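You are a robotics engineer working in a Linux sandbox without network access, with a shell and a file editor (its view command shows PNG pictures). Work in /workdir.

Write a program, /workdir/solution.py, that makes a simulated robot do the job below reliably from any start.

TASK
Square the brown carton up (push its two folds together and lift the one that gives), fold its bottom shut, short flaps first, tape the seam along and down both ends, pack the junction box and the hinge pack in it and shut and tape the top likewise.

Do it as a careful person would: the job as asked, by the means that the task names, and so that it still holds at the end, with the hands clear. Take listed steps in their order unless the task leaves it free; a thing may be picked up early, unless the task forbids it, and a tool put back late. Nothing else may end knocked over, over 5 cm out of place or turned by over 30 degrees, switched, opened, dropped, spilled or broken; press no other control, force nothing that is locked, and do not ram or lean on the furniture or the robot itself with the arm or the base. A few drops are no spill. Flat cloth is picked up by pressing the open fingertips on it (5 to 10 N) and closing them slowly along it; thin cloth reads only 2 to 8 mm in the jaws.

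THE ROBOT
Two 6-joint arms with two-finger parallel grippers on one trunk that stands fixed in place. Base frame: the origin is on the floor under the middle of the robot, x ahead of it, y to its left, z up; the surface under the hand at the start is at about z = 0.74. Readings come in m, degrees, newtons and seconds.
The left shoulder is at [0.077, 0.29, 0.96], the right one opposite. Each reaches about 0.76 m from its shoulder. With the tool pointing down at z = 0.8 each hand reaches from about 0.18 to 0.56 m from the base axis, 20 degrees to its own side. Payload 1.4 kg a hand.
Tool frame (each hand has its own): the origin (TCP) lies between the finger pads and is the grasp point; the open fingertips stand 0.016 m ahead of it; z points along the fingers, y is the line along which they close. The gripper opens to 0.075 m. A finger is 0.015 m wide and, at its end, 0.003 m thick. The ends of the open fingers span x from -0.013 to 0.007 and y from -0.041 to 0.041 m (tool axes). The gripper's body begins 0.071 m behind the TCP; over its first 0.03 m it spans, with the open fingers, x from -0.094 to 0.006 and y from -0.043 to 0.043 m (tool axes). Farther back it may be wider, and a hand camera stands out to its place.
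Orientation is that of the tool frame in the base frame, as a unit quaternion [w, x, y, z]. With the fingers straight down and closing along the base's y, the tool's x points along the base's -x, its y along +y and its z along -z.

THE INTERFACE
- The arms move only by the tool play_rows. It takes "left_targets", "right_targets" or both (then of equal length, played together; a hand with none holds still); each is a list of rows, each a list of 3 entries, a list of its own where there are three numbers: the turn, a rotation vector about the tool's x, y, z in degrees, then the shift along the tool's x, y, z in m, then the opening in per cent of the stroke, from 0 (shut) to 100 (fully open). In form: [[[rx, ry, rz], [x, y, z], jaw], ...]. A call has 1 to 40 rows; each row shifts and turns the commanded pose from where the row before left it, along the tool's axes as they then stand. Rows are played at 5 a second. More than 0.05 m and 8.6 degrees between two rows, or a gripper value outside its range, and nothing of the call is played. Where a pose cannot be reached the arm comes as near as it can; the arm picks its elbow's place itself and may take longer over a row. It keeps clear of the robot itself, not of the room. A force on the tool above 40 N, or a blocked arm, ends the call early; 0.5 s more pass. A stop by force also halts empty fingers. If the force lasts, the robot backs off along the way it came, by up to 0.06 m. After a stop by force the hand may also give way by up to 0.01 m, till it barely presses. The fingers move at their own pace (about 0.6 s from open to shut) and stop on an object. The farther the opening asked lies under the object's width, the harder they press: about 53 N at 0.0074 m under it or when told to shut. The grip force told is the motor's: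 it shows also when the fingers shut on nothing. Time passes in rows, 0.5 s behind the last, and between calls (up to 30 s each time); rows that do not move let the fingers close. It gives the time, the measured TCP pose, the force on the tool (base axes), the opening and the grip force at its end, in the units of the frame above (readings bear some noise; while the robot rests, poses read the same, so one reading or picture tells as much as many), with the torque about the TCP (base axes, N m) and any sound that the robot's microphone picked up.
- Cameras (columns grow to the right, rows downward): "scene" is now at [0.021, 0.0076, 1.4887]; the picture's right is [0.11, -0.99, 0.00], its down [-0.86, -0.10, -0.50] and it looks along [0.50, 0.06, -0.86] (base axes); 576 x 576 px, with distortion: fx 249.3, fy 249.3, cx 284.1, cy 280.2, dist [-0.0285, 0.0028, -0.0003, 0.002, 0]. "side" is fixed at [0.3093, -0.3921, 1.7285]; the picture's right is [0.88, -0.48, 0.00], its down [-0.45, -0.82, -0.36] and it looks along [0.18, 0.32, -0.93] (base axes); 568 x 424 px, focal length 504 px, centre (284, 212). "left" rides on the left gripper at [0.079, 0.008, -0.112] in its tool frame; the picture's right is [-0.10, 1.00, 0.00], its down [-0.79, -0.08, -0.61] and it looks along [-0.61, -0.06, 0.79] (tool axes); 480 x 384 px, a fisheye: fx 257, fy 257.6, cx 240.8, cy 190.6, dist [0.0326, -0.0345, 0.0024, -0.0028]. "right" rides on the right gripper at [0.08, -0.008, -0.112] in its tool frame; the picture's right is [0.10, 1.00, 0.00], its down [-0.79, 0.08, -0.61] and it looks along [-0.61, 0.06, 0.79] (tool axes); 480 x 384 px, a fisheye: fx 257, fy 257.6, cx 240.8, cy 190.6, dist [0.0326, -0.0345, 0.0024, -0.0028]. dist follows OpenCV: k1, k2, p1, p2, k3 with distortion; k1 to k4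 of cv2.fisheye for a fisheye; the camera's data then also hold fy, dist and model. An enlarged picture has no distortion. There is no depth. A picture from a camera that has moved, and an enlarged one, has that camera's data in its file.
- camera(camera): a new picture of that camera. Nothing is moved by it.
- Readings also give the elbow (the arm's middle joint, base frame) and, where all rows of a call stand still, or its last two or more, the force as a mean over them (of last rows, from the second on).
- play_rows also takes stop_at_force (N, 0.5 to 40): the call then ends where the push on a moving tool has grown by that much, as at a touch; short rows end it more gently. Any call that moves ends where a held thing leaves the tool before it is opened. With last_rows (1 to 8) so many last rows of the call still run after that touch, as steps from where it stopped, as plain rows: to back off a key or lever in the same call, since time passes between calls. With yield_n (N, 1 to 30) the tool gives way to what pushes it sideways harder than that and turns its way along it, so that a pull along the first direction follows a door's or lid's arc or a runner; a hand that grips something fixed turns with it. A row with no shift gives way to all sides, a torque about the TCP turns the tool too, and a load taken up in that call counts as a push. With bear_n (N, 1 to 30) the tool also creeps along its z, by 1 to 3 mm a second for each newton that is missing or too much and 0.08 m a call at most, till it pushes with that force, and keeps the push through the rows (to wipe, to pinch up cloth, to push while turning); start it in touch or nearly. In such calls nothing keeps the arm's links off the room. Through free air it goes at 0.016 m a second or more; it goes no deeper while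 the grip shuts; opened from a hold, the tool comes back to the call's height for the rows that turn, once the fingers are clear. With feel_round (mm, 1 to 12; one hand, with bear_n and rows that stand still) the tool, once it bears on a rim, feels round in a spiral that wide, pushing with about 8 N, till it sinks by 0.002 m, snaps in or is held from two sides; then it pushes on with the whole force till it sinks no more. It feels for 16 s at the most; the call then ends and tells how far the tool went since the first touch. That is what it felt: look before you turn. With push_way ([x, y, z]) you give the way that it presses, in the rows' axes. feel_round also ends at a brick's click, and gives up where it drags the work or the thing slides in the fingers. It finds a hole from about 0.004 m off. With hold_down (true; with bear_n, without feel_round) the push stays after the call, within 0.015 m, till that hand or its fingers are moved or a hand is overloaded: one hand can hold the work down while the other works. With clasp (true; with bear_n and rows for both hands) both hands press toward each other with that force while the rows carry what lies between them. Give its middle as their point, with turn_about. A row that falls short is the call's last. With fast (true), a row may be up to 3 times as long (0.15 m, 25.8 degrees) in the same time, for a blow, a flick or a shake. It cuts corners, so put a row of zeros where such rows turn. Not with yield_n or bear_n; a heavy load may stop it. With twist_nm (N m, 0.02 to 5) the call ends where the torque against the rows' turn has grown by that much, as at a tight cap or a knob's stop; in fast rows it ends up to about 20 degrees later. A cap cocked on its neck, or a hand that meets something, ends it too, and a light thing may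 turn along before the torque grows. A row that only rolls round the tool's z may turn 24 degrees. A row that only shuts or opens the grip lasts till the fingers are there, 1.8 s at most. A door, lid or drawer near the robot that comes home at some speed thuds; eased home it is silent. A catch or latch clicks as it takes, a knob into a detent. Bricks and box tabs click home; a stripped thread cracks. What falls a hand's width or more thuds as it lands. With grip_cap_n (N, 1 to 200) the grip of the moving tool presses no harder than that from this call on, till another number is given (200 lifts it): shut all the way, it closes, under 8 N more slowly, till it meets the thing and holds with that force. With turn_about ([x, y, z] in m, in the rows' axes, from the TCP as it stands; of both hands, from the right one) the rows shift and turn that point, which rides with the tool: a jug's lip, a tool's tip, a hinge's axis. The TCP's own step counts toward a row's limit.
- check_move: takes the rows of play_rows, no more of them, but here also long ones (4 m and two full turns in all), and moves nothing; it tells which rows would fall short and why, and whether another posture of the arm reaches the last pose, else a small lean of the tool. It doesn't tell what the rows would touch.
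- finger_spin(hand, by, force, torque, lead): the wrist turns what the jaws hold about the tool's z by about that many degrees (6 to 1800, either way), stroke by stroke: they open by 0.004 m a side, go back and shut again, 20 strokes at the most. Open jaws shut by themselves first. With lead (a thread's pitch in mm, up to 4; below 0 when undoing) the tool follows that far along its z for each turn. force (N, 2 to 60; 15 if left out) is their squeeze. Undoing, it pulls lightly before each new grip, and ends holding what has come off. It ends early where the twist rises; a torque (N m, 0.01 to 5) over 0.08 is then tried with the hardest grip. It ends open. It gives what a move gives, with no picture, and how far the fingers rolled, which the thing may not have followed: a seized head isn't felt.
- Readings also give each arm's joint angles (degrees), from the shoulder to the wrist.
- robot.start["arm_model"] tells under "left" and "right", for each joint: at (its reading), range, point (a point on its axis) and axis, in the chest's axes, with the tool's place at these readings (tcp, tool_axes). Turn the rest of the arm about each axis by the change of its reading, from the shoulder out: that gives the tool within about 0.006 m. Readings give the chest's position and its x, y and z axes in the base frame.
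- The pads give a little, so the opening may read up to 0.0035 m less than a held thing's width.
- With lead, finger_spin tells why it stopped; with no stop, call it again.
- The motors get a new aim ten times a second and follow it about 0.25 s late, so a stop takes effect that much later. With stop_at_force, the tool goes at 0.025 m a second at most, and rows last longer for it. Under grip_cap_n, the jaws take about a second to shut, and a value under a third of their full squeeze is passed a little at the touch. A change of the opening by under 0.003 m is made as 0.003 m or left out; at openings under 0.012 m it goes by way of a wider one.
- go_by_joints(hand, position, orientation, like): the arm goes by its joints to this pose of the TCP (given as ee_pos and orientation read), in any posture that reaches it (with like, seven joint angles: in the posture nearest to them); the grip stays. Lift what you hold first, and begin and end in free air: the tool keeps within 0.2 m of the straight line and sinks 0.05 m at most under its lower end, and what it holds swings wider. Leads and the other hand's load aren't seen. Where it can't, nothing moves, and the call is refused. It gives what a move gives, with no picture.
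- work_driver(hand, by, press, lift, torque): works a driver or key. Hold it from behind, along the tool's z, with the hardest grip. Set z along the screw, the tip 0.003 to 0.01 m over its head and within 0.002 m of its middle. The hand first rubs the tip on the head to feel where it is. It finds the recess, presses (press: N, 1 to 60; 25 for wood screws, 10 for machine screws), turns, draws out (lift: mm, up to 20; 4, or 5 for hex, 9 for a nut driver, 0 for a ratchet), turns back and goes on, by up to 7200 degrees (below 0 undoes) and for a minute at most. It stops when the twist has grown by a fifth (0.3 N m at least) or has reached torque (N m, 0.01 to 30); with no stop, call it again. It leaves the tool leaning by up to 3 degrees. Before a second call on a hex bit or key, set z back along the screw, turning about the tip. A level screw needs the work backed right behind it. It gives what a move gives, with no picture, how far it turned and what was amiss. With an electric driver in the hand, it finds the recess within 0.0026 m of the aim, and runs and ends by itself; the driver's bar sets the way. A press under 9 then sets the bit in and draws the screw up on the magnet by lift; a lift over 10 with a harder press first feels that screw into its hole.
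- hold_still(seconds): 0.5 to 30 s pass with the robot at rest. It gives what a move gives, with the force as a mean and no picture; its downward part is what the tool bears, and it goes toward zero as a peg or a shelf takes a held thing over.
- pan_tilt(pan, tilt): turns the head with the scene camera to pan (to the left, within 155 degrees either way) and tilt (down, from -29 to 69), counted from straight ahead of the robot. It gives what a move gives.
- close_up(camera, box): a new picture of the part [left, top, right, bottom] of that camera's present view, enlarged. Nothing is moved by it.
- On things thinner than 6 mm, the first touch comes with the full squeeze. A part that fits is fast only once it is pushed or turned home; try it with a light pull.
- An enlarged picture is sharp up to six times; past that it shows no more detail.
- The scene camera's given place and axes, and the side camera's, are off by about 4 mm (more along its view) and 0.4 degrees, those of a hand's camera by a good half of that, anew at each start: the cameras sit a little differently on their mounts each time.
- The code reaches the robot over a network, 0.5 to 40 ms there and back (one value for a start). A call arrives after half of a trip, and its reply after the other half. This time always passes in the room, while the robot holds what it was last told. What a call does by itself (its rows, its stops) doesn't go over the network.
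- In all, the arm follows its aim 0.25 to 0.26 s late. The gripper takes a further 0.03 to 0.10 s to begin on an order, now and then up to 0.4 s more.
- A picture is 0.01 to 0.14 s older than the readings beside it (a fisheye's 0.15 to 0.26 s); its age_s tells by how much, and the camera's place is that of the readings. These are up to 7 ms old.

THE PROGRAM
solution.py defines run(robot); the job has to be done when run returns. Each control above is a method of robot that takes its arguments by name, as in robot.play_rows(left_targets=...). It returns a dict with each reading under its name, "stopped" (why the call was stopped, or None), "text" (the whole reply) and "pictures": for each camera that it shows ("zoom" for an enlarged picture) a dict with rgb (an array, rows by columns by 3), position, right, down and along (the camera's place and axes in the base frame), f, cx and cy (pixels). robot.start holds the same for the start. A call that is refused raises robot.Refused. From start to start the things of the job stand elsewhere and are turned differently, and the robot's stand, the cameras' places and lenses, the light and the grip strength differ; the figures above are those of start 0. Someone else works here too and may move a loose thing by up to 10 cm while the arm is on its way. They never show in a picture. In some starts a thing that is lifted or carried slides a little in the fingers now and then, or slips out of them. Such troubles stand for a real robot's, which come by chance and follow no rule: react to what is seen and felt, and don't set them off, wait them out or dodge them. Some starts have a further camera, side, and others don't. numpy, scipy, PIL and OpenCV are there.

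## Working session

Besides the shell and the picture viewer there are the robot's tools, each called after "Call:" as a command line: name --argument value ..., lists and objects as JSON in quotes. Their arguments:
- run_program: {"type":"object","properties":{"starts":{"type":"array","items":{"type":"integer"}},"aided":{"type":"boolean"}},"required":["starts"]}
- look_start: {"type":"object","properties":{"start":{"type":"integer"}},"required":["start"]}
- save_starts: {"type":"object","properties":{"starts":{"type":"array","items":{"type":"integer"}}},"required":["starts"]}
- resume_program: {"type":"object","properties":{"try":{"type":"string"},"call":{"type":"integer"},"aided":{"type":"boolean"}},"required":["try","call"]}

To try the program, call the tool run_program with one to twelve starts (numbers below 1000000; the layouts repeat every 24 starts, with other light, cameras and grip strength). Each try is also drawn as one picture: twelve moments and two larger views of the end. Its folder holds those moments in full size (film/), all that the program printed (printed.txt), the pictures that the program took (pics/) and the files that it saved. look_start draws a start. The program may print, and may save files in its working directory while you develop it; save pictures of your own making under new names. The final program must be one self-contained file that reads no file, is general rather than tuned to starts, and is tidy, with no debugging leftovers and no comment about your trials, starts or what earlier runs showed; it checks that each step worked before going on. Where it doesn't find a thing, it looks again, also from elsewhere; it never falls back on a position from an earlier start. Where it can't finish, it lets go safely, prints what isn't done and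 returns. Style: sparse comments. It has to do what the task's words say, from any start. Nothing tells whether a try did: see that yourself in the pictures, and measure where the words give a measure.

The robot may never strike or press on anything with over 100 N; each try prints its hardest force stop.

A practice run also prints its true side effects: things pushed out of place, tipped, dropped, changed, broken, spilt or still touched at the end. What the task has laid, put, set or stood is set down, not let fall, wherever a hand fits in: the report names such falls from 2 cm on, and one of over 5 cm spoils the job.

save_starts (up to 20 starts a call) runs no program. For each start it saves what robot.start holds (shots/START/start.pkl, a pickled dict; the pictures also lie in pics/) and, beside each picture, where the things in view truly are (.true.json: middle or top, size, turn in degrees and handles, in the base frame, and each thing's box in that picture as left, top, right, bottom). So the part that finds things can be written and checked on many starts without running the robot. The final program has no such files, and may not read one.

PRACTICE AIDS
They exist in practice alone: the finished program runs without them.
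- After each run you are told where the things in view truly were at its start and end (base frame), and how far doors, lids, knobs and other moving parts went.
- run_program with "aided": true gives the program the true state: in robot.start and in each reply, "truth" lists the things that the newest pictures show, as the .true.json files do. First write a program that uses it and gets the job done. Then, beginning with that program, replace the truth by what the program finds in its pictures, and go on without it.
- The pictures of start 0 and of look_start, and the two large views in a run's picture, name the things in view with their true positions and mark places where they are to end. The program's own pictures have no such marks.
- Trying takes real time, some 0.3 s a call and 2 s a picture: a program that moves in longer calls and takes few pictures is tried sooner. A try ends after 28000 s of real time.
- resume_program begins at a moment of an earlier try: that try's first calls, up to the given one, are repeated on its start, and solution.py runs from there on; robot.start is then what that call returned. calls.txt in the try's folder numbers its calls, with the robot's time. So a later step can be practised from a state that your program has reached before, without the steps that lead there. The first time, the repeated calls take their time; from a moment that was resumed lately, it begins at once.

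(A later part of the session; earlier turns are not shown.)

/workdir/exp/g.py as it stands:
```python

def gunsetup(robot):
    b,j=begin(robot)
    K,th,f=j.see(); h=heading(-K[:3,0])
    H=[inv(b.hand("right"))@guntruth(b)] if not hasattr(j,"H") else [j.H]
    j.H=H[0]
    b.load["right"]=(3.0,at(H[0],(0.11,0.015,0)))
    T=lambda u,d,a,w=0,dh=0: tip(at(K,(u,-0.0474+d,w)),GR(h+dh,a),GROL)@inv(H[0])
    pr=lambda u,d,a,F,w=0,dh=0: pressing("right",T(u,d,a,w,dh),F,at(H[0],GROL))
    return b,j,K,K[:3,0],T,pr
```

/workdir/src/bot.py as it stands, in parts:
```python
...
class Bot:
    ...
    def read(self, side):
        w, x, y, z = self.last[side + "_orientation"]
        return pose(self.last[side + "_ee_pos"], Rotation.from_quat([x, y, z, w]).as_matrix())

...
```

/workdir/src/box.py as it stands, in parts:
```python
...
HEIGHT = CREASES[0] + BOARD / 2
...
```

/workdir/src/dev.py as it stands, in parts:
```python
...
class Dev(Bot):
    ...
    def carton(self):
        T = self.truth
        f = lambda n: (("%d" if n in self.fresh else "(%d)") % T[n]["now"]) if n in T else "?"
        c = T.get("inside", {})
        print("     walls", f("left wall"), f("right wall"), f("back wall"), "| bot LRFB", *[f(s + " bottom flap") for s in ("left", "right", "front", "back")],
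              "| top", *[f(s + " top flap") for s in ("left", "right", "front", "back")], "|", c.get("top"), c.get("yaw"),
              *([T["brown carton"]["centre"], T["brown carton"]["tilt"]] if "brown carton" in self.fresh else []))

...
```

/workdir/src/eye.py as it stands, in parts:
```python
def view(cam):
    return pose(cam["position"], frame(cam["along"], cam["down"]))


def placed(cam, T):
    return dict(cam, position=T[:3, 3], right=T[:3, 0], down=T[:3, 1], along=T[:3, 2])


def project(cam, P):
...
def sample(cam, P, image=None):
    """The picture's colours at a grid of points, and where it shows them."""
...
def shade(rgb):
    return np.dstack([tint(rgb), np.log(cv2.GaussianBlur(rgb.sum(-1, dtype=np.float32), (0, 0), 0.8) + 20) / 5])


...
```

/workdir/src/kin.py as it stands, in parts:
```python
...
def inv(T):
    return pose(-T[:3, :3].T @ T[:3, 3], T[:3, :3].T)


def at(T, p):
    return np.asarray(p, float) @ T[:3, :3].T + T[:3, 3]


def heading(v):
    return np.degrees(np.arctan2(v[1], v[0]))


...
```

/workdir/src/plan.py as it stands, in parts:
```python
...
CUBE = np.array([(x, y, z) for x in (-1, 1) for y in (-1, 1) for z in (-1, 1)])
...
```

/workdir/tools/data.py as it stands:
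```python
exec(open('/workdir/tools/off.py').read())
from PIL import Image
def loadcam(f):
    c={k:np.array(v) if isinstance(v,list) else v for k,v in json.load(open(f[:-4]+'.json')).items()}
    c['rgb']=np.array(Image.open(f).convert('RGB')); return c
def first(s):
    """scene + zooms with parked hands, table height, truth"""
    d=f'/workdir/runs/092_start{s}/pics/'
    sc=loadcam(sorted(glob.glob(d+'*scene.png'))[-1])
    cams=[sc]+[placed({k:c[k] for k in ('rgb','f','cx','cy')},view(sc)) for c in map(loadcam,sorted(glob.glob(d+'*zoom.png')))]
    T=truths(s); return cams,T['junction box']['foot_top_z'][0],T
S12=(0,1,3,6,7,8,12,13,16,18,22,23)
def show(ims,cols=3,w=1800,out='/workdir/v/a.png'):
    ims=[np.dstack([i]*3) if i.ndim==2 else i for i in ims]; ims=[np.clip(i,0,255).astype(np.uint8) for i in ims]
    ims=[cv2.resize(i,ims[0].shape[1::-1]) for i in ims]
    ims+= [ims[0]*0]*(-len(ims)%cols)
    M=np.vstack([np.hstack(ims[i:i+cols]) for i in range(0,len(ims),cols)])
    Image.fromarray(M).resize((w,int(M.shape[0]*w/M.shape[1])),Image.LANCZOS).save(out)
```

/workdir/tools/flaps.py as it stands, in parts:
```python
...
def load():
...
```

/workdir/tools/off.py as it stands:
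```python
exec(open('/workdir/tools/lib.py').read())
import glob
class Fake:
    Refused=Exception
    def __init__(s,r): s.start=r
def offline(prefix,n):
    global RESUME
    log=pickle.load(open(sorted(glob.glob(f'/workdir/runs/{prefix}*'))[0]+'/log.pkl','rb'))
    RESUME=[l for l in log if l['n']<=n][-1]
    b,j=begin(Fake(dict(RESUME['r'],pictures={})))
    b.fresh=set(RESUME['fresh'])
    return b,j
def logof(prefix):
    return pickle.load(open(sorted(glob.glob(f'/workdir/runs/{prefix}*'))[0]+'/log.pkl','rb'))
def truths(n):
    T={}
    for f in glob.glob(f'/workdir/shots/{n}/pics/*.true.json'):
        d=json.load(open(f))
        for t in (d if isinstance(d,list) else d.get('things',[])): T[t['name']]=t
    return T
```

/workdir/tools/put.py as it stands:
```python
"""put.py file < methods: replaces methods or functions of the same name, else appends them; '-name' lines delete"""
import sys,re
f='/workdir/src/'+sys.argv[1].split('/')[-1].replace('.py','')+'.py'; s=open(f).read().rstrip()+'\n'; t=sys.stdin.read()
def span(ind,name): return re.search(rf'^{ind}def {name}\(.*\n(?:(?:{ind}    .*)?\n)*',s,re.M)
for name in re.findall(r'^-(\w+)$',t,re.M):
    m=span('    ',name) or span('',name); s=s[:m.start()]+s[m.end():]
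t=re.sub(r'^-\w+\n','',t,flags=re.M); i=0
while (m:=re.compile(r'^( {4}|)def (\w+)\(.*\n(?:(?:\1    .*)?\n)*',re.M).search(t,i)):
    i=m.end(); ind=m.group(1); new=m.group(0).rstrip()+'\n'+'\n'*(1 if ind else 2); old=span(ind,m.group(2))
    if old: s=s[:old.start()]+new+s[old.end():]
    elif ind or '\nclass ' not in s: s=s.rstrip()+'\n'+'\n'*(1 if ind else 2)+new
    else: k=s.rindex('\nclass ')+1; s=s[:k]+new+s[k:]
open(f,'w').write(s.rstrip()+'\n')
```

```bash
cd /workdir; cat src/goods.py
```

```text
def lowered(P):
    return [shifted(P, Z * h) for h in (0.04, 0.012, 0)]


class Packer(Mover):
    """Handles the things that go into the carton."""

    filled = 0.002

    def parking(self, name, zones):
        """The best place for a thing in the left hand's reach that leaves the zones free and room for the other, and by how much it beats the present one."""
        places, outlines, cost = self.places(name, zones)
        for other in self.things.keys() - {name}:
            later, _, price = self.places(other, zones)
            few = np.r_[0, np.argsort(price)[:300:2]]
            crowding = 2 * np.maximum([0.04 - distance(outlines, [(P, self.things[other][1] - X * 0.015)]).min(1) for P in later[few]], 0)
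            cost += crowding[0] + (crowding + price[few, None]).min(0)
        return places[1 + cost[1:].argmin()], cost[0] - cost[1:].min()

    def draw(self, name):
        """Draws a far thing nearer under the pad of the upper finger."""
        bot, (P, half), solids, options = self.bot, self.things[name], self.around(*self.carton, but=name), []
        for s in SIDES:
            back = unit((BASE[s] - P[:3, 3]) * (1, 1, 0))
            pull = unit(unit((BASE["left"] - P[:3, 3]) * (1, 1, 0)) + 0.3 * back)
            for lean in (30, 40, 50, 60):
                gap = min(0.045, (2 * half[2] - 0.009) / arc(1, lean)[1])
                p = P[:3, 3] + Z * half[2] + back * max(0, min(half[:2] / (abs(back @ P[:3, :2]) + 1e-9)) - arc(gap, lean)[0])
                for flip in (1, -1):
                    pad = vec(0, -flip * gap / 2, 0.016)
                    ends = np.array([tip(p + d, down(heading(-back) + flip * 90, lean, heading(-back)), pad) for d in (Z * 0.035 + back * 0.012, ORIGIN, pull * 0.09)])
                    options.append((min(ease(s, ends, solids[1:], gap).min(), 0.5) - lean / 60, s, pad, pull, ends))
        score, s, pad, pull, (over, on, end) = max(options, key=lambda option: option[0]); print("draw", s, round(score, 2), pad, on[:3, 2].round(2))
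        self.travel(solids + [(P, half)], {s: abs(pad[1]) / 0.000375}, **{**REST, s: over})
        bot.go(s, shifted(over, -Z * 0.03), shifted(on, Z * 0.005), shifted(on, -Z * 0.006), pressing(s, on, -Z * 4, pad), speed=0.04, rest=1); gt(name, s, pad)
        bot.go(s, pressing(s, on, pull * 2 - Z * 5, pad), pressing(s, end, pull * 2 - Z * 5, pad), speed=0.05); gt(name, s, pad)
        bot.go(s, bot.hand(s), shifted(bot.hand(s), Z * 0.06))
        self.things[name] = shifted(P, pull * 0.08), half

    def slots(self, K, half, far):
        """Ways of a thing onto the carton's floor along its far or near wall, leaned to give the fingers room."""
        floor = pose(at(K, -Y * (CREASES[1] - BOARD / 2)), rot(Z, heading(K[:3, 0])))
        across = np.cross(K[:3, 3] - BASE["left"], Z)
        ends = [floor @ pose((u, far * (0.033 - half[1]), 0.003), rot(X, far * lean)) @ pose((0, far * half[1], half[2])) for u in (-0.03, -0.022) for lean in (12, 16, 20)]
        return [[blend(pose(at(floor, (-0.012, 0, 0.225)), rot(across, lean) @ Q[:3, :3]), Q, t) for t in (0, 0.5, 0.85, 1)] for lean in (15, 30, 45) for Q in ends]

    def grasp(self, P, half, ways, solids):
        """The best grip across a thing's width for taking it from P along one of the ways."""
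        options = [(along, lean, flip) for along in (0, -0.012, 0.012, -0.024) for lean in range(-24, 62, 6) for flip in (0, 180)]
        grips = np.array([pose(R=rot(Z, flip)) @ pose((along, 0, half[2] - 0.007 - abs(lean) / 8000), down(0, lean)) for along, lean, flip in options])
        alike = P, P @ pose(R=rot(Z, 180))
        take = np.min([[ease("left", shifted(Q, Z * h) @ grips, solids, 0.075) for Q in alike] for h in (0, 0.05)], 0)
        score = np.array([np.min([take.max(0), *(ease("left", Q @ grips, solids, 2 * half[1] + 0.008) for Q in way)], 0) for way in ways])
        way, grip = np.unravel_index(np.argmax(np.minimum(score, 0.7) - [abs(along) * 8 + abs(lean) / 500 for along, lean, _ in options]), score.shape); print("grasp", score[way, grip].round(2), way, options[grip])
        return score[way, grip], alike[take[:, grip].argmax()], grips[grip], ways[way]

    def carry(self, name, ways, snug=ORIGIN):
        """Takes a thing along one of the ways with the left hand and sets it down. False if no grip serves."""
        bot, (P, half), solids = self.bot, self.things[name], self.around(*self.carton, but=name)
        score, P, grip, way = self.grasp(P, half, ways, solids)
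        if score < 0.2:
            return False
        self.travel(solids + [(P, half)], dict(left=100), right=REST["right"], left=shifted(P, Z * 0.05) @ grip)
        cam = self.glance("left")
        if cv2.mean(cam["wood"], cover(cam, [at(P, CUBE[1::2] * half)]))[0] > 0.35:
            raise Stopped("the thing has been moved")
        bot.go("left", P @ grip, speed=0.07)
        bot.grip("left", 0, grip_cap_n=18); st("taken", "left")
        if abs(bot.opening("left") - 2 * half[1]) > 0.008:
            raise Stopped("the grip has missed")
        bot.load["left"], bot.cargo["left"] = (1.3, inv(grip)[:3, 3]), at(inv(grip), CUBE * half)
        try:
            self.set_down(grip, way, solids, snug)
        except Stopped:
            if not bot.jaw["left"] and bot.opening("left") > 0.02:
                self.set_down(grip, lowered(P), solids)
            raise
        self.things[name] = way[-1], half
        return True

    def park(self, name, zones, anyway=False):
        for _ in range(6):
            self.travel(self.around(*self.carton), left=PARK["left"], right=REST["right"])
            self.good(name)
            Q, gain = self.parking(name, zones)
            if gain < 0.015 and not anyway:
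                return
            with self.guarded():
                if self.carry(name, [lowered(Q)]):
                    anyway = False
                else:
                    self.draw(name)

    def pack(self, name, far):
        """A thing counts as packed on two of three signs: it was let go inside, the carton looks fuller, it is gone from the bench."""
        for _ in tries(6, f"the {name} does not go into the carton"):
            self.travel(self.around(*self.carton), left=PARK["left"])
            K = self.see()[0]
            with self.guarded():
                if not self.carry(name, self.slots(K, self.good(name)[1], far), -far * K[:3, 2] * 0.01):
                    self.park(name, [(K, vec(0.15, 0.1, 0.12))], anyway=True)
                    continue
            area = self.contents()
            self.stand_back()
            inside = lambda P, K=self.see()[0]: distance(P[:3, 3], [(K, vec(LONG, 1, SHORT) / 2)]) < 0
            score, P, _ = self.find_good(self.look(*WHOLE), name); print("signs", inside(self.things[name][0]), round(score, 2), inside(P))
            if sum((inside(self.things[name][0]), area > self.filled + 0.0008, score < 1.1 or inside(P))) > 1:
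                self.filled = area
                del self.things[name]; gt(name)
                return

    def set_down(self, grip, way, solids, snug=ORIGIN):
        bot = self.bot
        bot.go("left", shifted(bot.hand("left"), Z * 0.035))
        self.travel(solids, left=way[0] @ grip)
        bot.go("left", *[Q @ grip for Q in way[1:-1]], speed=0.08)
        bot.go("left", way[-1] @ grip, shifted(way[-1], snug) @ grip, speed=0.03); st("down", "left")
        if bot.opening("left") < 0.02:
            raise Stopped("the thing has left the hand")
        bot.load["left"], bot.cargo["left"] = (0.0, TIP), np.zeros((0, 3))
        bot.grip("left", min(100, (bot.opening("left") + 0.009) / 0.00075))
        bot.go("left", bot.cmd["left"] @ pose(-Z * 0.03), speed=0.04)
        bot.go("left", *[Q @ grip @ pose(-Z * 0.015) for Q in way[-3::-1]])

    def contents(self):
        """The area of what lies in the carton, as the left hand's camera sees it from above."""
        K, solids = self.carton[0], self.around(*self.carton)
        out = heading(K[:3, 3] - BASE["left"])
        views = np.array([pose(K[:3, 3], down(spin, slant, out)) @ pose(-Z * 0.32) for slant in range(0, 40, 6) for spin in range(0, 360, 20)]) @ inv(self.eyes["left"][0])
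        self.travel(solids, dict(left=100), right=PARK["right"], left=views[ease("left", views, solids, 0.075).clip(max=0.3).argmax()])
        cam = self.glance("left"); cv2.imwrite(f"in{self.robot.n}.png", cam["rgb"][..., ::-1])
        floor = at(K, np.dstack(np.broadcast_arrays(np.linspace(-0.09, 0.09, 90), -0.008, np.linspace(-0.07, 0.07, 70)[:, None])))
        area = np.prod(sample(cam, floor, cam["grey"] + cam["blue"]), 0).sum() * 0.002 ** 2; print("contents", round(area, 4))
        return area

    def places(self, name, zones):
        """Places for a thing, the present one first, its outline at each, and what speaks against each."""
        P, half = self.things[name]
        spots = grid(self.z + half[2])[120:500:8, 680::8].reshape(-1, 3)
        places = np.array([P] + [pose(p, rot(Z, heading(p - BASE["left"]))) for p in spots])
        outlines = carried(places, np.r_[CUBE[::2], [Y, -Y]] * half * (1, 1, 0) - Z * half[2])
        x, y, _ = np.moveaxis(at(inv(self.bench), outlines), -1, 0)
        far = np.linalg.norm((places[:, :3, 3] - BASE["left"])[:, :2], axis=1)
        lacks = [0.02 - np.minimum(x, -y).min(1), abs(far - 0.47) - 0.12, 0.025 - distance(outlines, zones).min(1), 0.04 - distance(outlines, [self.leaflet]).min(1)]
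        return places, outlines, np.maximum(lacks, 0).T @ (4, 1, 1, 2) + 0.02 * abs(far - 0.45) + 0.01 * np.linalg.norm((places - P)[:, :3, 3], axis=1)
```

```bash
cd /workdir; grep -n -B1 "^taped" runs/123_start70/out.txt | cut -c1-120 | tail -24; cat tools/data.py | head -30; grep -h "^taped" runs/12[13]_start*/out.txt | sort | uniq -c | tr '\n' ';'
```

```text
174-<carton 0.87> [408] see [ 0.499 -0.052] -104 err [ 5 0 -4] [0 0 0] a 90/90 f [90 90 90 90]/[90 90 90 91]
175:taped 0.0
--
181-<carton 0.89> [413] see [ 0.5 -0.051] -104 err [ 5 1 -4] [0 0 0] a 90/90 f [90 90 90 90]/[90 90 90 91]
182:taped 0.0
--
196-<carton 0.87> [477] see [ 0.499 -0.052] -104 err [ 5 0 -4] [0 0 0] a 90/90 f [90 90 90 90]/[90 90 90 91]
197:taped 0.82
198-<carton 0.88> [478] see [ 0.499 -0.052] -104 err [ 5 0 -4] [0 0 0] a 90/90 f [90 90 90 90]/[90 90 90 91]
199:taped 0.0
--
205-<carton 0.89> [483] see [ 0.5 -0.051] -104 err [ 5 1 -4] [0 0 0] a 91/90 f [90 90 90 90]/[90 90 90 91]
206:taped 0.0
--
220-<carton 0.88> [547] see [ 0.499 -0.052] -104 err [ 5 0 -4] [0 0 0] a 90/90 f [90 90 90 90]/[90 90 90 90]
221:taped 0.82
222-<carton 0.88> [548] see [ 0.499 -0.052] -104 err [ 5 0 -4] [0 0 0] a 90/90 f [90 90 90 90]/[90 90 90 90]
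223:taped 0.0
--
229-<carton 0.89> [553] see [ 0.5 -0.051] -104 err [ 5 1 -4] [0 0 0] a 90/90 f [90 90 90 90]/[90 90 90 90]
230:taped 0.0
--
244-<carton 0.88> [617] see [ 0.499 -0.052] -104 err [ 5 0 -4] [0 0 0] a 90/90 f [90 90 90 90]/[90 90 90 90]
245:taped 0.81
exec(open('/workdir/tools/off.py').read())
from PIL import Image
def loadcam(f):
    c={k:np.array(v) if isinstance(v,list) else v for k,v in json.load(open(f[:-4]+'.json')).items()}
    c['rgb']=np.array(Image.open(f).convert('RGB')); return c
def first(s):
    """scene + zooms with parked hands, table height, truth"""
    d=f'/workdir/runs/092_start{s}/pics/'
    sc=loadcam(sorted(glob.glob(d+'*scene.png'))[-1])
    cams=[sc]+[placed({k:c[k] for k in ('rgb','f','cx','cy')},view(sc)) for c in map(loadcam,sorted(glob.glob(d+'*zoom.png')))]
    T=truths(s); return cams,T['junction box']['foot_top_z'][0],T
S12=(0,1,3,6,7,8,12,13,16,18,22,23)
def show(ims,cols=3,w=1800,out='/workdir/v/a.png'):
    ims=[np.dstack([i]*3) if i.ndim==2 else i for i in ims]; ims=[np.clip(i,0,255).astype(np.uint8) for i in ims]
    ims=[cv2.resize(i,ims[0].shape[1::-1]) for i in ims]
    ims+= [ims[0]*0]*(-len(ims)%cols)
    M=np.vstack([np.hstack(ims[i:i+cols]) for i in range(0,len(ims),cols)])
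    Image.fromarray(M).resize((w,int(M.shape[0]*w/M.shape[1])),Image.LANCZOS).save(out)
     51 taped 0.0;      1 taped 0.16;      2 taped 0.81;      2 taped 0.82;      1 taped 0.84;      2 taped 0.99;    141 taped 1.0;
```

```bash
cd /workdir; cat > /tmp/t.py <<'E'
exec(open('/workdir/tools/data.py').read())
ims=[]
for f in ('see617','see413'):
    d=pickle.load(open(f'runs/123_start70/{f}.pkl','rb')); cam=d['cam']; K=d['beliefs'][0][0]
    im=cam['rgb'].copy(); ims.append(im.copy())
    sh=shade(cam['rgb'])
    strips = np.array([[(u, HEIGHT, v) for u in np.linspace(-0.1, 0.1, 21)] for v in (-0.008, 0.008, -0.048, 0.048)])
    S=sample(cam, at(K, strips), sh)[0]
    print((S[...,0]*100).round().astype(int)); print(sample(cam, at(K, strips))[0][0,::2].round().tolist())
show(ims,2,1300)
E
python3 /tmp/t.py
```

```text
[[10 10 11 12 12 14 14 15 16 18 20 22 24 27 30 31 33 34 35 36 37]
 [10 10 11 12 12 13 14 15 16 18 19 22 24 26 29 30 33 34 36 36 36]
 [19 16 16 17 17 16 17 17 18 19 19 19 19 19 20 20 19 20 20 19 21]
 [18 17 18 18 18 18 18 18 18 19 19 20 19 19 20 20 20 20 19 19 20]]
[[247, 222, 175], [248, 223, 174], [249, 221, 172], [248, 215, 167], [244, 208, 158], [244, 200, 149], [237, 187, 129], [229, 168, 104], [221, 159, 86], [215, 150, 75], [218, 150, 69]]
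[[ 5  6 12 18 17 16 16 16 17 18 20 22 24 26 29 31 32 34 35 36 36]
 [ 0  1  7  9 15 17 17 16 16 17 19 21 24 25 28 31 33 33 35 36 36]
 [ 3 18 19 20 19 19 19 19 20 19 19 19 20 19 19 19 19 19 20 20 20]
 [22 20 21 22 20 20 19 19 19 19 19 20 19 19 19 19 19 20 20 19 20]]
[[48, 45, 40], [112, 100, 83], [236, 199, 161], [241, 204, 161], [241, 202, 156], [242, 199, 146], [238, 186, 127], [234, 175, 107], [229, 167, 89], [223, 156, 76], [218, 151, 68]]
```

View /workdir/v/a.png

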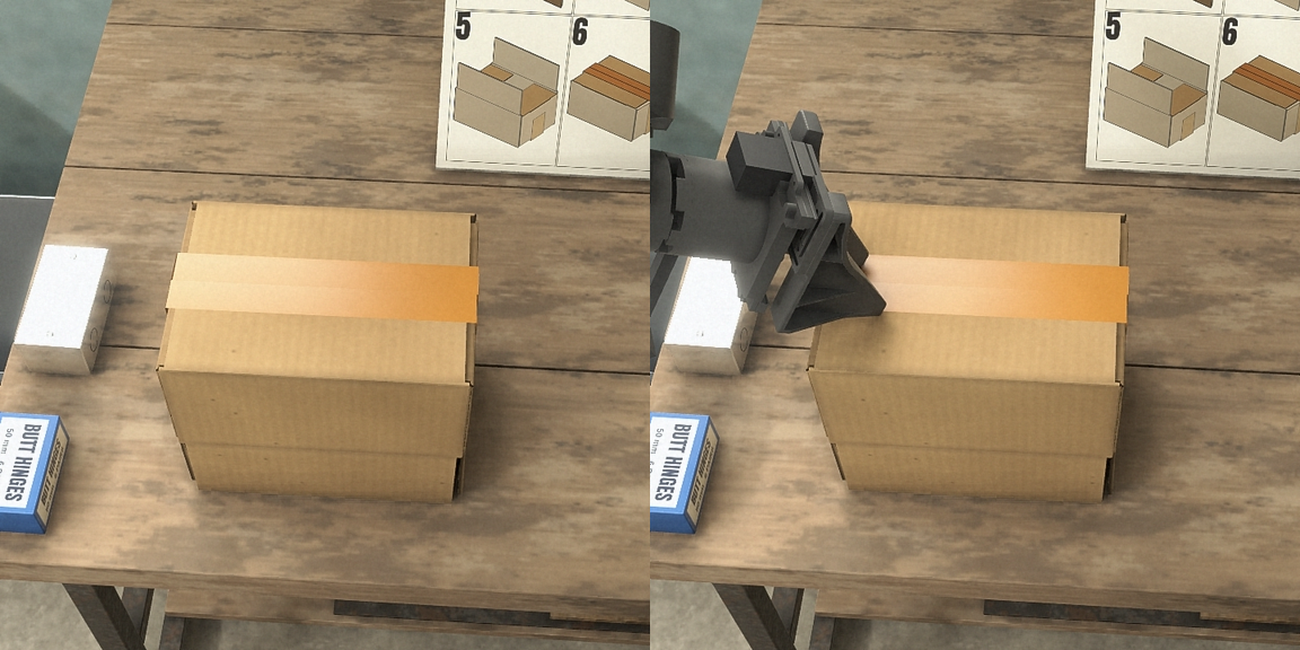

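```bash
cd /workdir; grep -n "def shade" -A8 src/eye.py; grep -n "def sample" -A8 src/eye.py; cat > /tmp/t.py <<'E'
exec(open('/workdir/tools/data.py').read())
from collections import Counter as Cn
C=Cn()
for f in sorted(glob.glob('runs/123_start*/see*.pkl')):
    d=pickle.load(open(f,'rb')); cam=d['cam']; K,a,fl=d['beliefs'][0]
    T=d['truth']
    if min(fl[4:])<85 or K[2,1]<0.7 or np.abs(K-T[0]).max()>0.03: continue
    sh=shade(cam['rgb']); out=[]
    for start,end in ((-0.01,0.01),(0.005,0.09)):
        strips = at(K,np.array([[(u, HEIGHT, v) for u in np.linspace(start, end, 40)] for v in (-0.008, 0.008, -0.048, 0.048)]))
        red=sample(cam,strips,sh)[0][...,0]; light=sample(cam,strips)[0][...,0]
        out+=[round(np.mean(red[:2] > np.median(red[2:]) + 0.05),1), round(np.mean((red[:2] > np.median(red[2:]) + 0.05)|(light[:2]>1.08*light[2:].max(0))),1)]
    C[tuple(map(float,out))]+=1
print(C)
E
python3 /tmp/t.py
```

```text
141:def shade(rgb):
142-    return np.dstack([tint(rgb), np.log(cv2.GaussianBlur(rgb.sum(-1, dtype=np.float32), (0, 0), 0.8) + 20) / 5])
143-
144-
145-def commonest(tints):
146-    tints = tints.reshape(-1, 2)
147-    mode = np.median(tints, 0)
148-    for _ in range(6):
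149-        mode = np.median(tints[np.linalg.norm(tints - mode, axis=1) < 0.06], 0)
28:def sample(cam, P, image=None):
29-    """The picture's colours at a grid of points, and where it shows them."""
30-    uv = project(cam, P).astype(np.float32)
31-    image = cam["rgb"] if image is None else image
32-    h, w = image.shape[:2]
33-    seen = (uv[..., 0] > 1) & (uv[..., 0] < w - 2) & (uv[..., 1] > 1) & (uv[..., 1] < h - 2)
34-    if cam.get("model") == "fisheye":
35-        seen &= np.hypot(uv[..., 0] - cam["cx"], uv[..., 1] - cam["cy"]) < cam["f"]
36-    return cv2.remap(image, uv[..., 0], uv[..., 1], cv2.INTER_LINEAR, borderMode=cv2.BORDER_REPLICATE), seen
Counter({(1.0, 1.0, 1.0, 1.0): 51, (1.0, 1.0, 0.2, 0.2): 36, (0.0, 0.0, 0.0, 0.0): 18, (0.0, 1.0, 0.8, 1.0): 10, (0.0, 0.9, 0.8, 1.0): 4, (1.0, 1.0, 0.4, 0.4): 4, (0.0, 0.2, 0.0, 0.0): 2, (0.0, 0.7, 0.0, 0.2): 2, (0.3, 0.4, 1.0, 1.0): 1, (0.0, 1.0, 0.0, 0.1): 1, (0.0, 0.3, 0.0, 0.0): 1, (0.5, 0.5, 0.5, 0.5): 1})
```

```bash
cd /workdir; tail -12 runs/123_start72/out.txt | cut -c1-400;  echo; grep -n "DONE turn" -A45 runs/123_start93/out.txt | cut -c1-200; 
```

```text
260 handle R-447,113,16 F0,1,2 o22
swung 0.95
266 lifted K 506 -35 -103 roller 525 -100 -252 hat 65 89 51 F 0 0 -5 
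skew -5
267 beside K 506 -35 -103 roller 127 -152 -14 hat 70 37 90 F 0 0 0 
*thud !! stopped stopped in row 13 (right hand): the held thing left the tool; the commanded pose is now the measured one
!! recover stopped in row 13 (right hand)
[276] see [ 0.507 -0.035] -102 err [-1 -1 -3] [0 0 0] a 92/92 f [90 90 90 90]/[90 90 90 91]
!! again tape gun 0.0
!! moved tape gun
HALT the tape gun is not to be seen
[289] see [ 0.507 -0.035] -102 err [-1 -1 -3] [0 0 0] a 92/92 f [90 90 90 90]/[90 90 90 91]

172:DONE turn the carton over 356 605
173-[358] see [ 0.481 -0.028] -54 err [ 3 2 -3] [0 0 0] a 88/88 f [0 0 0 0]/[ 1 1 1 -1]
174-grasp 0.46 2 (-0.024, 18, 0)
175-363 taken L-118,-44,-182 F-2,0,1 o50
176-367 down f90,90,90,90,1,1,1,2 L-47,-10,23 F7,0,2 o50
177-contents 0.0058
178-[374] see [ 0.48 -0.029] -54 err [ 3 1 -3] [0 0 0] a 88/88 f [0 0 0 0]/[1 1 1 0]
179-signs True 0.94 True
180-375 hinge pack -28,-23,24 131.0 5 
181-[377] see [ 0.48 -0.029] -53 err [ 3 2 -3] [0 0 0] a 88/88 f [0 0 0 0]/[1 1 1 0]
182-grasp 0.45 1 (0, 12, 0)
183-382 taken L-239,-36,-218 F-1,0,1 o0
184-!! recover the grip has missed
185-contents 0.0058
186-[391] see [ 0.48 -0.029] -54 err [ 3 2 -3] [0 0 0] a 88/88 f [0 0 0 0]/[1 1 1 0]
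187-signs False 1.52 False
188-[394] see [ 0.48 -0.029] -54 err [ 3 1 -3] [0 0 0] a 88/88 f [0 0 0 0]/[1 1 1 0]
189-!! moved junction box
190-<junction box 1.48> grasp 0.64 1 (0, 12, 0)
191-400 taken L-314,-9,-249 F-1,0,8 o0
192-!! recover the grip has missed
193-contents 0.0059
194-[409] see [ 0.48 -0.029] -53 err [ 3 2 -3] [0 0 0] a 88/88 f [0 0 0 0]/[1 1 1 0]
195-signs False 1.52 False
196-[412] see [ 0.48 -0.029] -53 err [ 3 1 -3] [0 0 0] a 88/88 f [0 0 0 0]/[1 1 1 0]
197-<junction box 1.46> grasp 0.64 1 (0, 12, 0)
198-417 taken L-313,-9,-252 F-1,0,9 o0
199-!! recover the grip has missed
200-contents 0.0059
201-[426] see [ 0.48 -0.029] -54 err [ 3 2 -3] [0 0 0] a 88/88 f [0 0 0 0]/[1 1 1 0]
202-signs False 1.51 False
203-[429] see [ 0.48 -0.029] -54 err [ 3 2 -3] [0 0 0] a 88/88 f [0 0 0 0]/[1 1 1 0]
204-<junction box 1.44> grasp 0.64 1 (0, 12, 0)
205-434 taken L-313,-9,-253 F-1,0,8 o0
206-!! recover the grip has missed
207-contents 0.006
208-[443] see [ 0.48 -0.029] -54 err [ 3 2 -3] [0 0 0] a 88/88 f [0 0 0 0]/[1 1 1 0]
209-signs False 1.5 False
210-[446] see [ 0.48 -0.029] -54 err [ 3 2 -3] [0 0 0] a 88/88 f [0 0 0 0]/[1 1 1 0]
211-<junction box 1.43> grasp 0.64 1 (0, 12, 0)
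212-451 taken L-311,-9,-257 F0,0,9 o0
213-!! recover the grip has missed
214-contents 0.0058
215-[460] see [ 0.48 -0.029] -54 err [ 3 2 -3] [0 0 0] a 88/88 f [0 0 0 0]/[1 1 1 0]
216-signs False 1.49 False
217-[463] see [ 0.48 -0.029] -54 err [ 3 2 -3] [0 0 0] a 88/88 f [0 0 0 0]/[1 1 1 0]
```

```bash
cd /workdir; python3 tools/put.py job <<'E'
    def taped(self, start, end):
        """The share of this stretch of the seam that is redder than the card beside it, or gleams."""
        K, cam = self.carton[0], self.latest
        strips = at(K, [[(u, HEIGHT, k * v) for u in np.linspace(start, last, 40)] for v, last in ((0.008, end), (0.048, 0.09)) for k in (-1, 1)])
        red, light = (sample(cam, strips, cam[layer])[0][..., 0] for layer in ("shade", "rgb"))
        share = np.mean((red[:2] > np.median(red[2:]) + 0.05) | (light[:2] > np.median(light[2:]) * 1.09)); print("taped", round(share, 2))
        return share
E
sed -i 's/strips = at(K,np.array(.*/strips = at(K, [[(u, HEIGHT, k * v) for u in np.linspace(start, last, 40)] for v, last in ((0.008, end), (0.048, 0.09)) for k in (-1, 1)])/; s/1.08\*light\[2:\].max(0)/1.09*np.median(light[2:])/' /tmp/t.py; python3 /tmp/t.py; grep -n "beside\|lifted" runs/123_start72/out.txt; python3 - <<'E'
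exec(open('/workdir/tools/data.py').read())
L=logof('123_start72')
for e in L:
    if 264<=e['n']<=275:
        t=e['truth'].get('red tape gun'); print(e['n'],round(e['r']['clock'],1),t['centre'],t['yaw'],t['tilt'],'red tape gun' in e['fresh'],e['r']['right_ee_pos'],e['r']['right_opening'])
print(e['job']['bench'][:2].round(2), e['job']['site'])
E
sed -n '266,270p' runs/123_start72/calls.txt | cut -c1-200; ls runs/123_start72/film
```

```text
Counter({(1.0, 1.0, 1.0, 1.0): 51, (1.0, 1.0, 0.2, 0.2): 36, (0.0, 0.0, 0.0, 0.0): 19, (0.0, 1.0, 0.8, 1.0): 14, (1.0, 1.0, 0.4, 0.4): 4, (0.0, 1.0, 0.0, 0.2): 2, (0.3, 1.0, 1.0, 1.0): 1, (0.0, 0.0, 0.0, 0.1): 1, (0.0, 0.2, 0.0, 0.2): 1, (0.0, 0.1, 0.0, 0.1): 1, (0.5, 1.0, 0.5, 1.0): 1})
23:97 lifted K500,-113,831 ypr-86,0,-12 a52 R28,-109,61 F2,-2,-4 o3
95:187 lifted K 472 -47 -110 roller 454 -100 -326 hat 70 91 54 F 0 0 -6 
97:188 beside K 472 -47 -110 roller 181 -122 -3 hat 67 35 92 F 0 1 -3 
126:266 lifted K 506 -35 -103 roller 525 -100 -252 hat 65 89 51 F 0 0 -5 
128:267 beside K 506 -35 -103 roller 127 -152 -14 hat 70 37 90 F 0 0 0 
265 462.4 [0.565, -0.518, 0.874] -23.0 54 True [0.4972, -0.5083, 0.9532] 0.0219
266 463.4 [0.575, -0.522, 0.913] -23.0 51 True [0.5039, -0.5106, 0.9902] 0.0219
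267 467.3 [0.464, -0.24, 0.876] 70.0 90 True [0.4127, -0.3718, 0.9589] 0.0219
268 471.2 [0.464, -0.24, 0.876] 70.0 90 False [0.4496, -0.2182, 1.1495] 0.0
269 472.0 [0.464, -0.24, 0.876] 70.0 90 False [0.4496, -0.2182, 1.1495] 0.0
270 472.7 [0.464, -0.24, 0.876] 70.0 90 False [0.4497, -0.2186, 1.1495] 0.0
271 473.5 [0.464, -0.24, 0.876] 70.0 90 False [0.4497, -0.2186, 1.1495] 0.0
272 475.1 [0.464, -0.24, 0.876] 70.0 90 False [0.4497, -0.2186, 1.1495] 0.0
273 475.8 [0.464, -0.24, 0.876] 70.0 90 False [0.4497, -0.219, 1.1495] 0.0
274 477.4 [0.464, -0.24, 0.876] 70.0 90 False [0.4312, -0.2306, 1.1927] 0.0
275 480.6 [0.464, -0.24, 0.876] 70.0 90 False [0.363, -0.3179, 1.035] 0.0
[[ 0.99  0.14  0.    0.38]
 [-0.14  0.99  0.    0.42]] [ 0.475  -0.04    0.7351]
266 463.4 s play_rows
267 467.3 s play_rows
268 471.2 s play_rows
269 472.0 s go_by_joints
270 472.7 s go_by_joints
00_0s.png
01_22s.png
02_50s.png
03_76s.png
04_99s.png
05_130s.png
06_166s.png
07_213s.png
08_265s.png
09_335s.png
10_415s.png
11_501s.png
```

```bash
cd /workdir; cat /tmp/g.py; python3 /tmp/g.py 123_start93 | tail; python3 /tmp/g.py 123_start83 | tail; grep -n "DONE turn" -A22 runs/123_start83/out.txt | cut -c1-200; ls runs/123_start93/pics | grep png | tail -32 | tr '\n' ' '
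```

```text
import pickle,sys
for run in sys.argv[1:]:
    L=pickle.load(open(f'/workdir/runs/{run}/log.pkl','rb'))
    last={}
    for e in L:
        for n in ('hinge pack','junction box'):
            k=[x for x in e['truth'] if n in x]
            if not k: continue
            t=e['truth'][k[0]]; v=(round(t['centre'][0],2),round(t['centre'][1],2),round(t['centre'][2],2),round(t['yaw']/5)*5,round(t['tilt']/10)*10)
            if last.get(n)!=v: print(run,e['n'],n,v); last[n]=v
123_start93 364 hinge pack (0.56, 0.17, 0.78, 165, 10)
123_start93 365 hinge pack (0.47, -0.02, 0.95, 125, 20)
123_start93 366 hinge pack (0.44, -0.02, 0.79, 125, 20)
123_start93 367 hinge pack (0.45, -0.02, 0.78, 125, 20)
123_start93 368 hinge pack (0.44, -0.02, 0.76, 125, 0)
123_start93 369 hinge pack (0.44, -0.02, 0.76, 130, 0)
123_start93 379 junction box (0.49, 0.36, 0.76, 0, 0)
123_start93 381 junction box (0.49, 0.38, 0.76, 0, 0)
123_start93 417 junction box (0.49, 0.38, 0.76, -5, 0)
123_start93 451 junction box (0.5, 0.38, 0.76, -5, 0)
123_start83 380 hinge pack (0.58, 0.18, 0.79, -15, 0)
123_start83 381 hinge pack (0.47, -0.02, 0.97, -55, 20)
123_start83 382 hinge pack (0.44, -0.01, 0.81, -50, 20)
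123_start83 383 hinge pack (0.45, -0.01, 0.81, -50, 20)
123_start83 384 hinge pack (0.45, -0.02, 0.77, -50, 0)
123_start83 385 hinge pack (0.45, -0.02, 0.77, -40, 0)
123_start83 397 junction box (0.45, 0.28, 0.77, -5, 10)
123_start83 398 junction box (0.45, 0.28, 0.77, -5, 0)
123_start83 466 junction box (0.45, 0.29, 0.77, -5, 0)
123_start83 483 junction box (0.45, 0.29, 0.77, -10, 0)
180:DONE turn the carton over 372 638
181-<carton 0.91> [374] see [ 0.483 -0.023] -53 err [ 4 2 -5] [0 0 0] a 87/87 f [0 0 0 0]/[ 1 1 1 -1]
182-grasp 0.36 2 (-0.012, 24, 0)
183-379 taken L-102,-49,-210 F0,0,1 o50
184-383 down f90,90,90,90,1,1,1,2 L-30,-5,18 F5,0,4 o50
185-contents 0.007
186-<carton 0.90> [390] see [ 0.482 -0.024] -52 err [ 4 1 -5] [0 0 0] a 87/87 f [0 0 0 0]/[1 1 1 0]
187-signs True 1.12 True
188-391 hinge pack -23,-24,19 -42.0 4 
189-<carton 0.91> [393] see [ 0.482 -0.024] -52 err [ 4 1 -5] [0 0 1] a 87/87 f [0 0 0 0]/[1 1 1 0]
190-grasp 0.61 1 (0, 12, 0)
191-398 taken L-246,-12,-154 F-1,0,9 o0
192-!! recover the grip has missed
193-contents 0.0068
194-<carton 0.91> [407] see [ 0.482 -0.024] -52 err [ 4 1 -5] [0 0 1] a 87/87 f [0 0 0 0]/[1 1 1 0]
195-signs False 1.6 False
196-<carton 0.91> [410] see [ 0.482 -0.024] -52 err [ 4 1 -5] [0 0 1] a 87/87 f [0 0 0 0]/[1 1 1 0]
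197-grasp 0.62 1 (0, 12, 0)
198-415 taken L-248,-12,-155 F-1,0,8 o0
199-!! recover the grip has missed
200-contents 0.007
201-<carton 0.90> [424] see [ 0.482 -0.024] -52 err [ 4 1 -5] [0 0 0] a 87/87 f [0 0 0 0]/[1 1 1 0]
202-signs False 1.58 False
441_zoom.png 442_zoom.png 443_zoom.png 445_left.png 454_left.png 457_zoom.png 458_zoom.png 460_zoom.png 461_zoom.png 463_left.png 472_left.png 474_zoom.png 475_zoom.png 477_zoom.png 478_zoom.png 481_left.png 490_left.png 492_zoom.png 493_zoom.png 495_zoom.png 496_zoom.png 498_left.png 508_left.png 510_zoom.png 511_zoom.png 513_zoom.png 514_zoom.png 516_left.png 526_left.png 528_zoom.png 529_zoom.png 535_zoom.png 
```

```bash
cd /workdir; cat > /tmp/t.py <<'E'
exec(open('/workdir/tools/data.py').read())
ims=[]
for run,ns in (('123_start93',(381,399)),('123_start83',(397,))):
  L=logof(run)
  for n in ns:
    e=[e for e in L if e['n']<=n][-1]; P,half=e['job']['things']['junction box']; t=[x for x in L if x['n']<=n-2][-1]['truth']['junction box']
    print(run,n,P[:3,3].round(3),heading(P[:3,0]).round(),half,t['centre'],t['yaw'],t['size'], at(inv(e['job']['bench']),t['centre']))
    fs=sorted(glob.glob(f'runs/{run}/pics/*.png'))
    clock=lambda f: json.load(open(f[:-4]+'.json'))
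    calls=[l.split() for l in open(f'runs/{run}/calls.txt')]
    k=sum(1 for c in calls if int(c[0])<=n and c[3] in('close_up',)); z=[f for f in fs if 'zoom' in f][k-1]
    l=[f for f in fs if f>z and 'left' in f][0]
    cam=loadcam(z); cam=placed({k:cam[k] for k in ('rgb','f','cx','cy')},view(e['job']['scene']))
    im=cam['rgb'].copy(); ims.append(im.copy()); cv2.polylines(im,[np.int32(project(cam,at(P,CUBE*half)[[1,3,7,5]]))],True,(255,0,0),2); ims+=[im,loadcam(l)['rgb']]; print(z,l)
show(ims,3,1400)
E
python3 /tmp/t.py
```

```text
123_start93 381 [0.512 0.296 0.755] -1.0 [0.051 0.027 0.021] [0.491, 0.36, 0.757] 0.0 [0.102, 0.054, 0.042] [ 0.2387 -0.069   0.0234]
runs/123_start93/pics/424_zoom.png runs/123_start93/pics/426_left.png
123_start93 399 [0.483 0.373 0.761] 179.0 [0.051 0.021 0.027] [0.487, 0.381, 0.757] -1.0 [0.102, 0.054, 0.042] [ 0.2351 -0.0479  0.0234]
runs/123_start93/pics/443_zoom.png runs/123_start93/pics/445_left.png
123_start83 397 [0.444 0.267 0.768] -3.0 [0.051 0.021 0.027] [0.448, 0.275, 0.767] -3.0 [0.102, 0.054, 0.042] [ 0.1344 -0.0489  0.026 ]
runs/123_start83/pics/443_zoom.png runs/123_start83/pics/445_left.png
```

View /workdir/v/a.png

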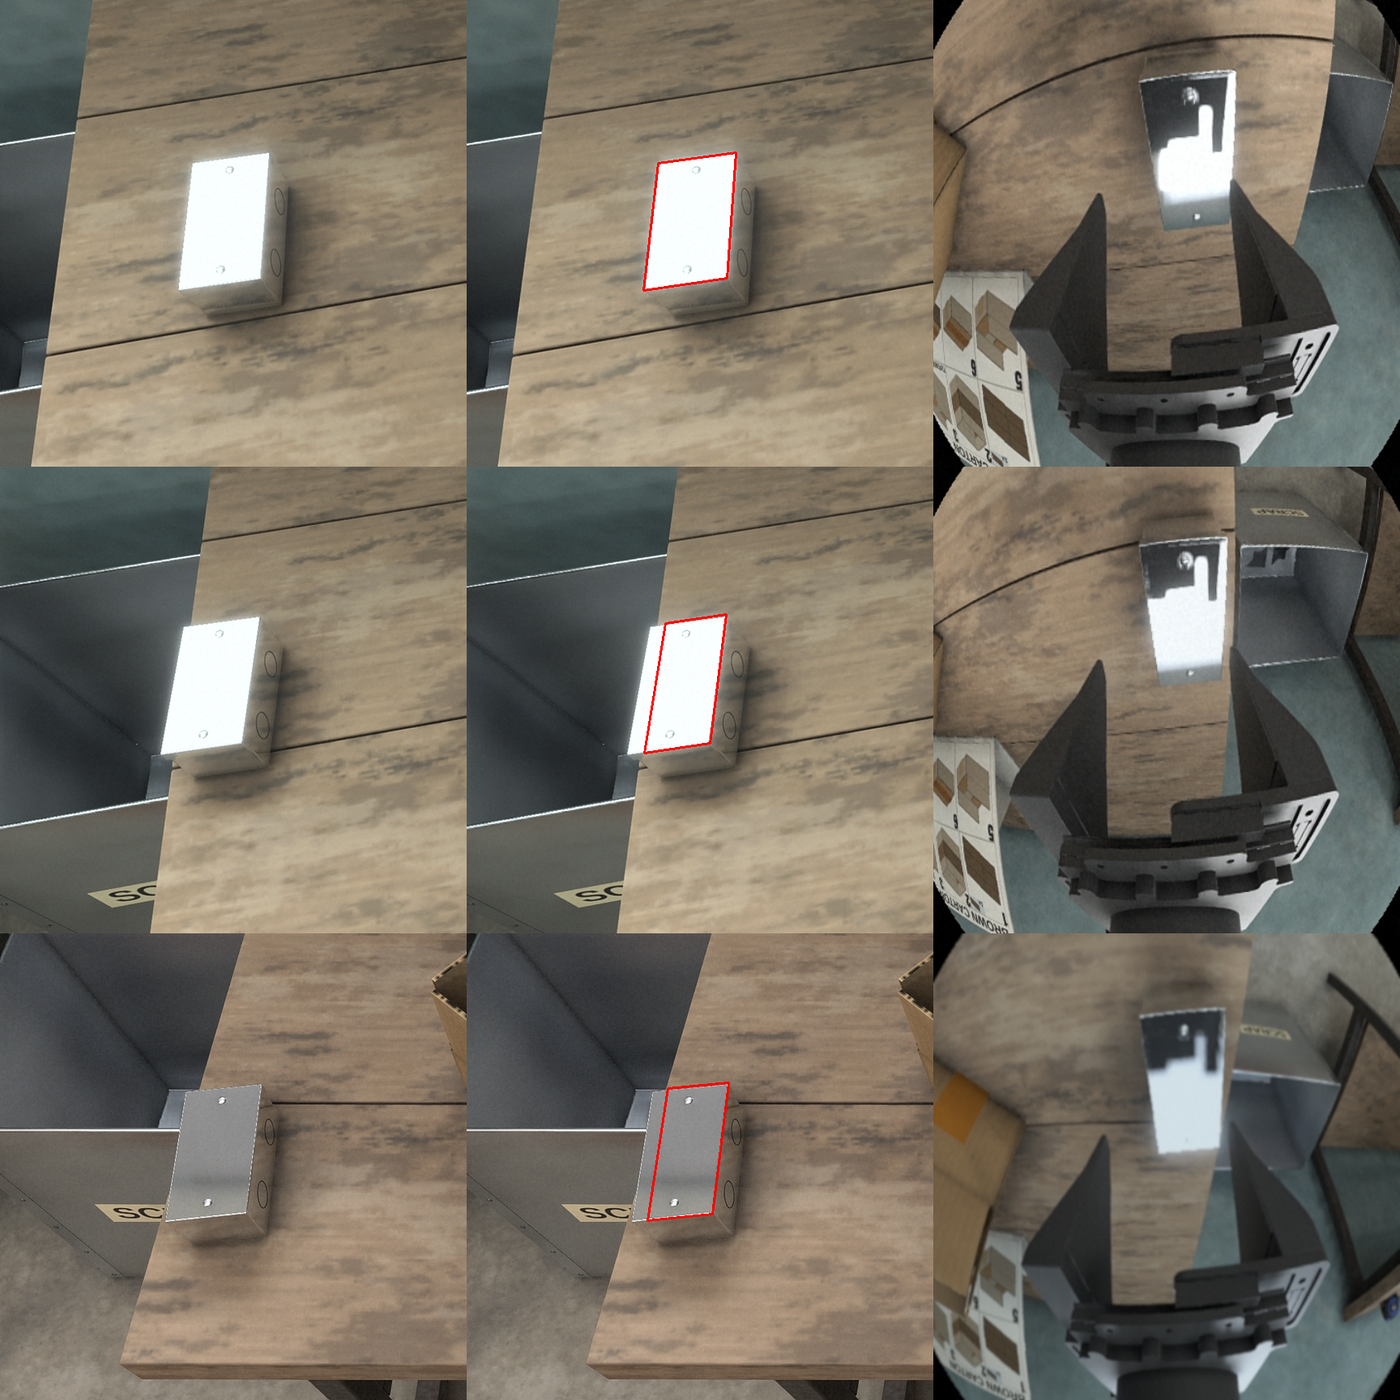

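```bash
cd /workdir; cat tools/goods.py; grep -n "def contrast" -A12 src/eye.py; grep -n "def seek" -A16 src/eye.py; grep -n '"pale"\|pale' src/*.py | cut -c1-120
```

```text
exec(open('/workdir/tools/data.py').read())
import sys
def look(j,f):
    c=loadcam(f); j.zoom=lambda *a: placed({k:c[k] for k in ('rgb','f','cx','cy')},view(j.scene)); return Work.look(j,0,0)
def cases(pat='1[12][0-9]'):
    seen=set()
    for d in sorted(glob.glob(f'/workdir/runs/{pat}_start*'))[::-1]:
        m=re.search(r'start(\d+)$',d)
        if not m or m[1] in seen: continue
        try: L=pickle.load(open(d+'/log.pkl','rb'))
        except Exception: continue
        e=[e for e in L if e['job'] and 'gun_place' in e['job'] and e['n']<50 and e['truth']]
        if not e: continue
        seen.add(m[1]); global RESUME; RESUME=e[0]
        b,j=begin(Fake(dict(RESUME['r'],pictures={})))
        b.last=[x for x in L if x['n']<38][-1]['r']
        yield m[1],b,j,[f for f in sorted(glob.glob(d+'/pics/0[3-5]*zoom.png'))]
if __name__=='__main__' and sys.argv[1]=='tint':
  for n,b,j,fs in cases():
    cam=look(j,fs[0]); t=(tint(cam['rgb'])-j.wood).sum(-1); out=[]
    for name in GOODS:
        T=b.truth[name]; P=pose(vec(*T['centre'])+(0.005,0,-0.005),rot(Z,T['yaw']))
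        v=t[cover(cam,[at(P,CUBE*GOODS[name])])>0]; out.append(np.percentile(v,(2,20,40)).round(1))
    print(n,j.wood.sum().round(2),*out,end=' | ')
186:def contrast(cam, ring):
187-    """How plainly the picture changes across a chain of edges, from 0 to 1."""
188-    ends = project(cam, ring)
189-    along = np.diff(ends, axis=0)[:, None]
190-    across = along[..., ::-1] * (2, -2) / np.linalg.norm(along, axis=-1, keepdims=True)
191-    spots = ends[:-1, None] + along * np.linspace(0.05, 0.95, 20)[:, None]
192-    a, b = (cv2.remap(cam["shade"], np.float32(spots + k * across), None, cv2.INTER_LINEAR, borderMode=cv2.BORDER_REPLICATE) for k in (1, -1))
193-    return np.tanh(np.linalg.norm(a - b, axis=-1) / 0.15).mean()
194-
195-
196-def lifted(cam, pixel, z):
197-    ray = view(cam)[:3, :3] @ ((pixel[0] + 0.5 - cam["cx"]) / cam["f"], (pixel[1] + 0.5 - cam["cy"]) / cam["f"], 1)
198-    return cam["position"] + ray * (z - cam["position"][2]) / ray[2]
207:def seek(cam, score, clue, middle, size, yaws, tries=1):
208-    """The x, y and yaw with the best score, for a thing whose middle lies near the densest places of the clue."""
209-    wide = size * cam["f"] / 0.8
210-    density, starts = cv2.blur(cv2.blur(clue, (int(wide),) * 2, borderType=cv2.BORDER_CONSTANT), (int(wide / 2),) * 2), []
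211-    for _ in range(tries):
212-        pixel = cv2.minMaxLoc(density)[3]
213-        cv2.circle(density, pixel, int(wide / 2), 0, -1)
214-        starts += [vec(*(lifted(cam, pixel, middle[2]) - rot(Z, yaw) @ middle)[:2], yaw) for yaw in yaws]
215-    steps = vec(0.012, 0.012, 8)
216-    best = max((climb(score, x, steps) for x in sorted(starts, key=score)[-3:]), key=lambda found: found[0])
217-    return climb(score, best[1], -steps / 3)
218-
219-
220-def slip(side, q, arm):
221-    """How far the joints truly stand from their readings: offsets, droop, and a shift of the tool as far as the posture allows."""
222-    points, axes, T = chain(side, q)
223-    J = np.c_[np.cross(axes, T[:3, 3] - points), axes]
src/dev.py:172:        pickle.dump(dict(cam={k: v for k, v in CAM.items() if k not in ("shade", "pale", *TINTS)}, wood=s
src/eye.py:241:    return np.array(plain) * (1 - cv2.erode(cam["pale"], None)) * (1 - cv2.dilate(cam["tape"], np.ones((9
src/job.py:46:        self.latest = dict(cam, shade=shade(cam["rgb"]), bench=bench, pale=stuff["grey"] + stuff["blue"], 
src/job.py:126:        pale, found = (cam["grey"] + cam["blue"]) * cam["bench"] * (1 - others), []
src/job.py:128:        weight = pale - cam["wood"] + cam["card"] * (1.3 * screened - 1) + blue * (1 if printed else -1)
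src/job.py:133:            value, x = seek(cam, score, pale * (1 - screened) * (blue if printed else 1), Z * (self.z + 1
```

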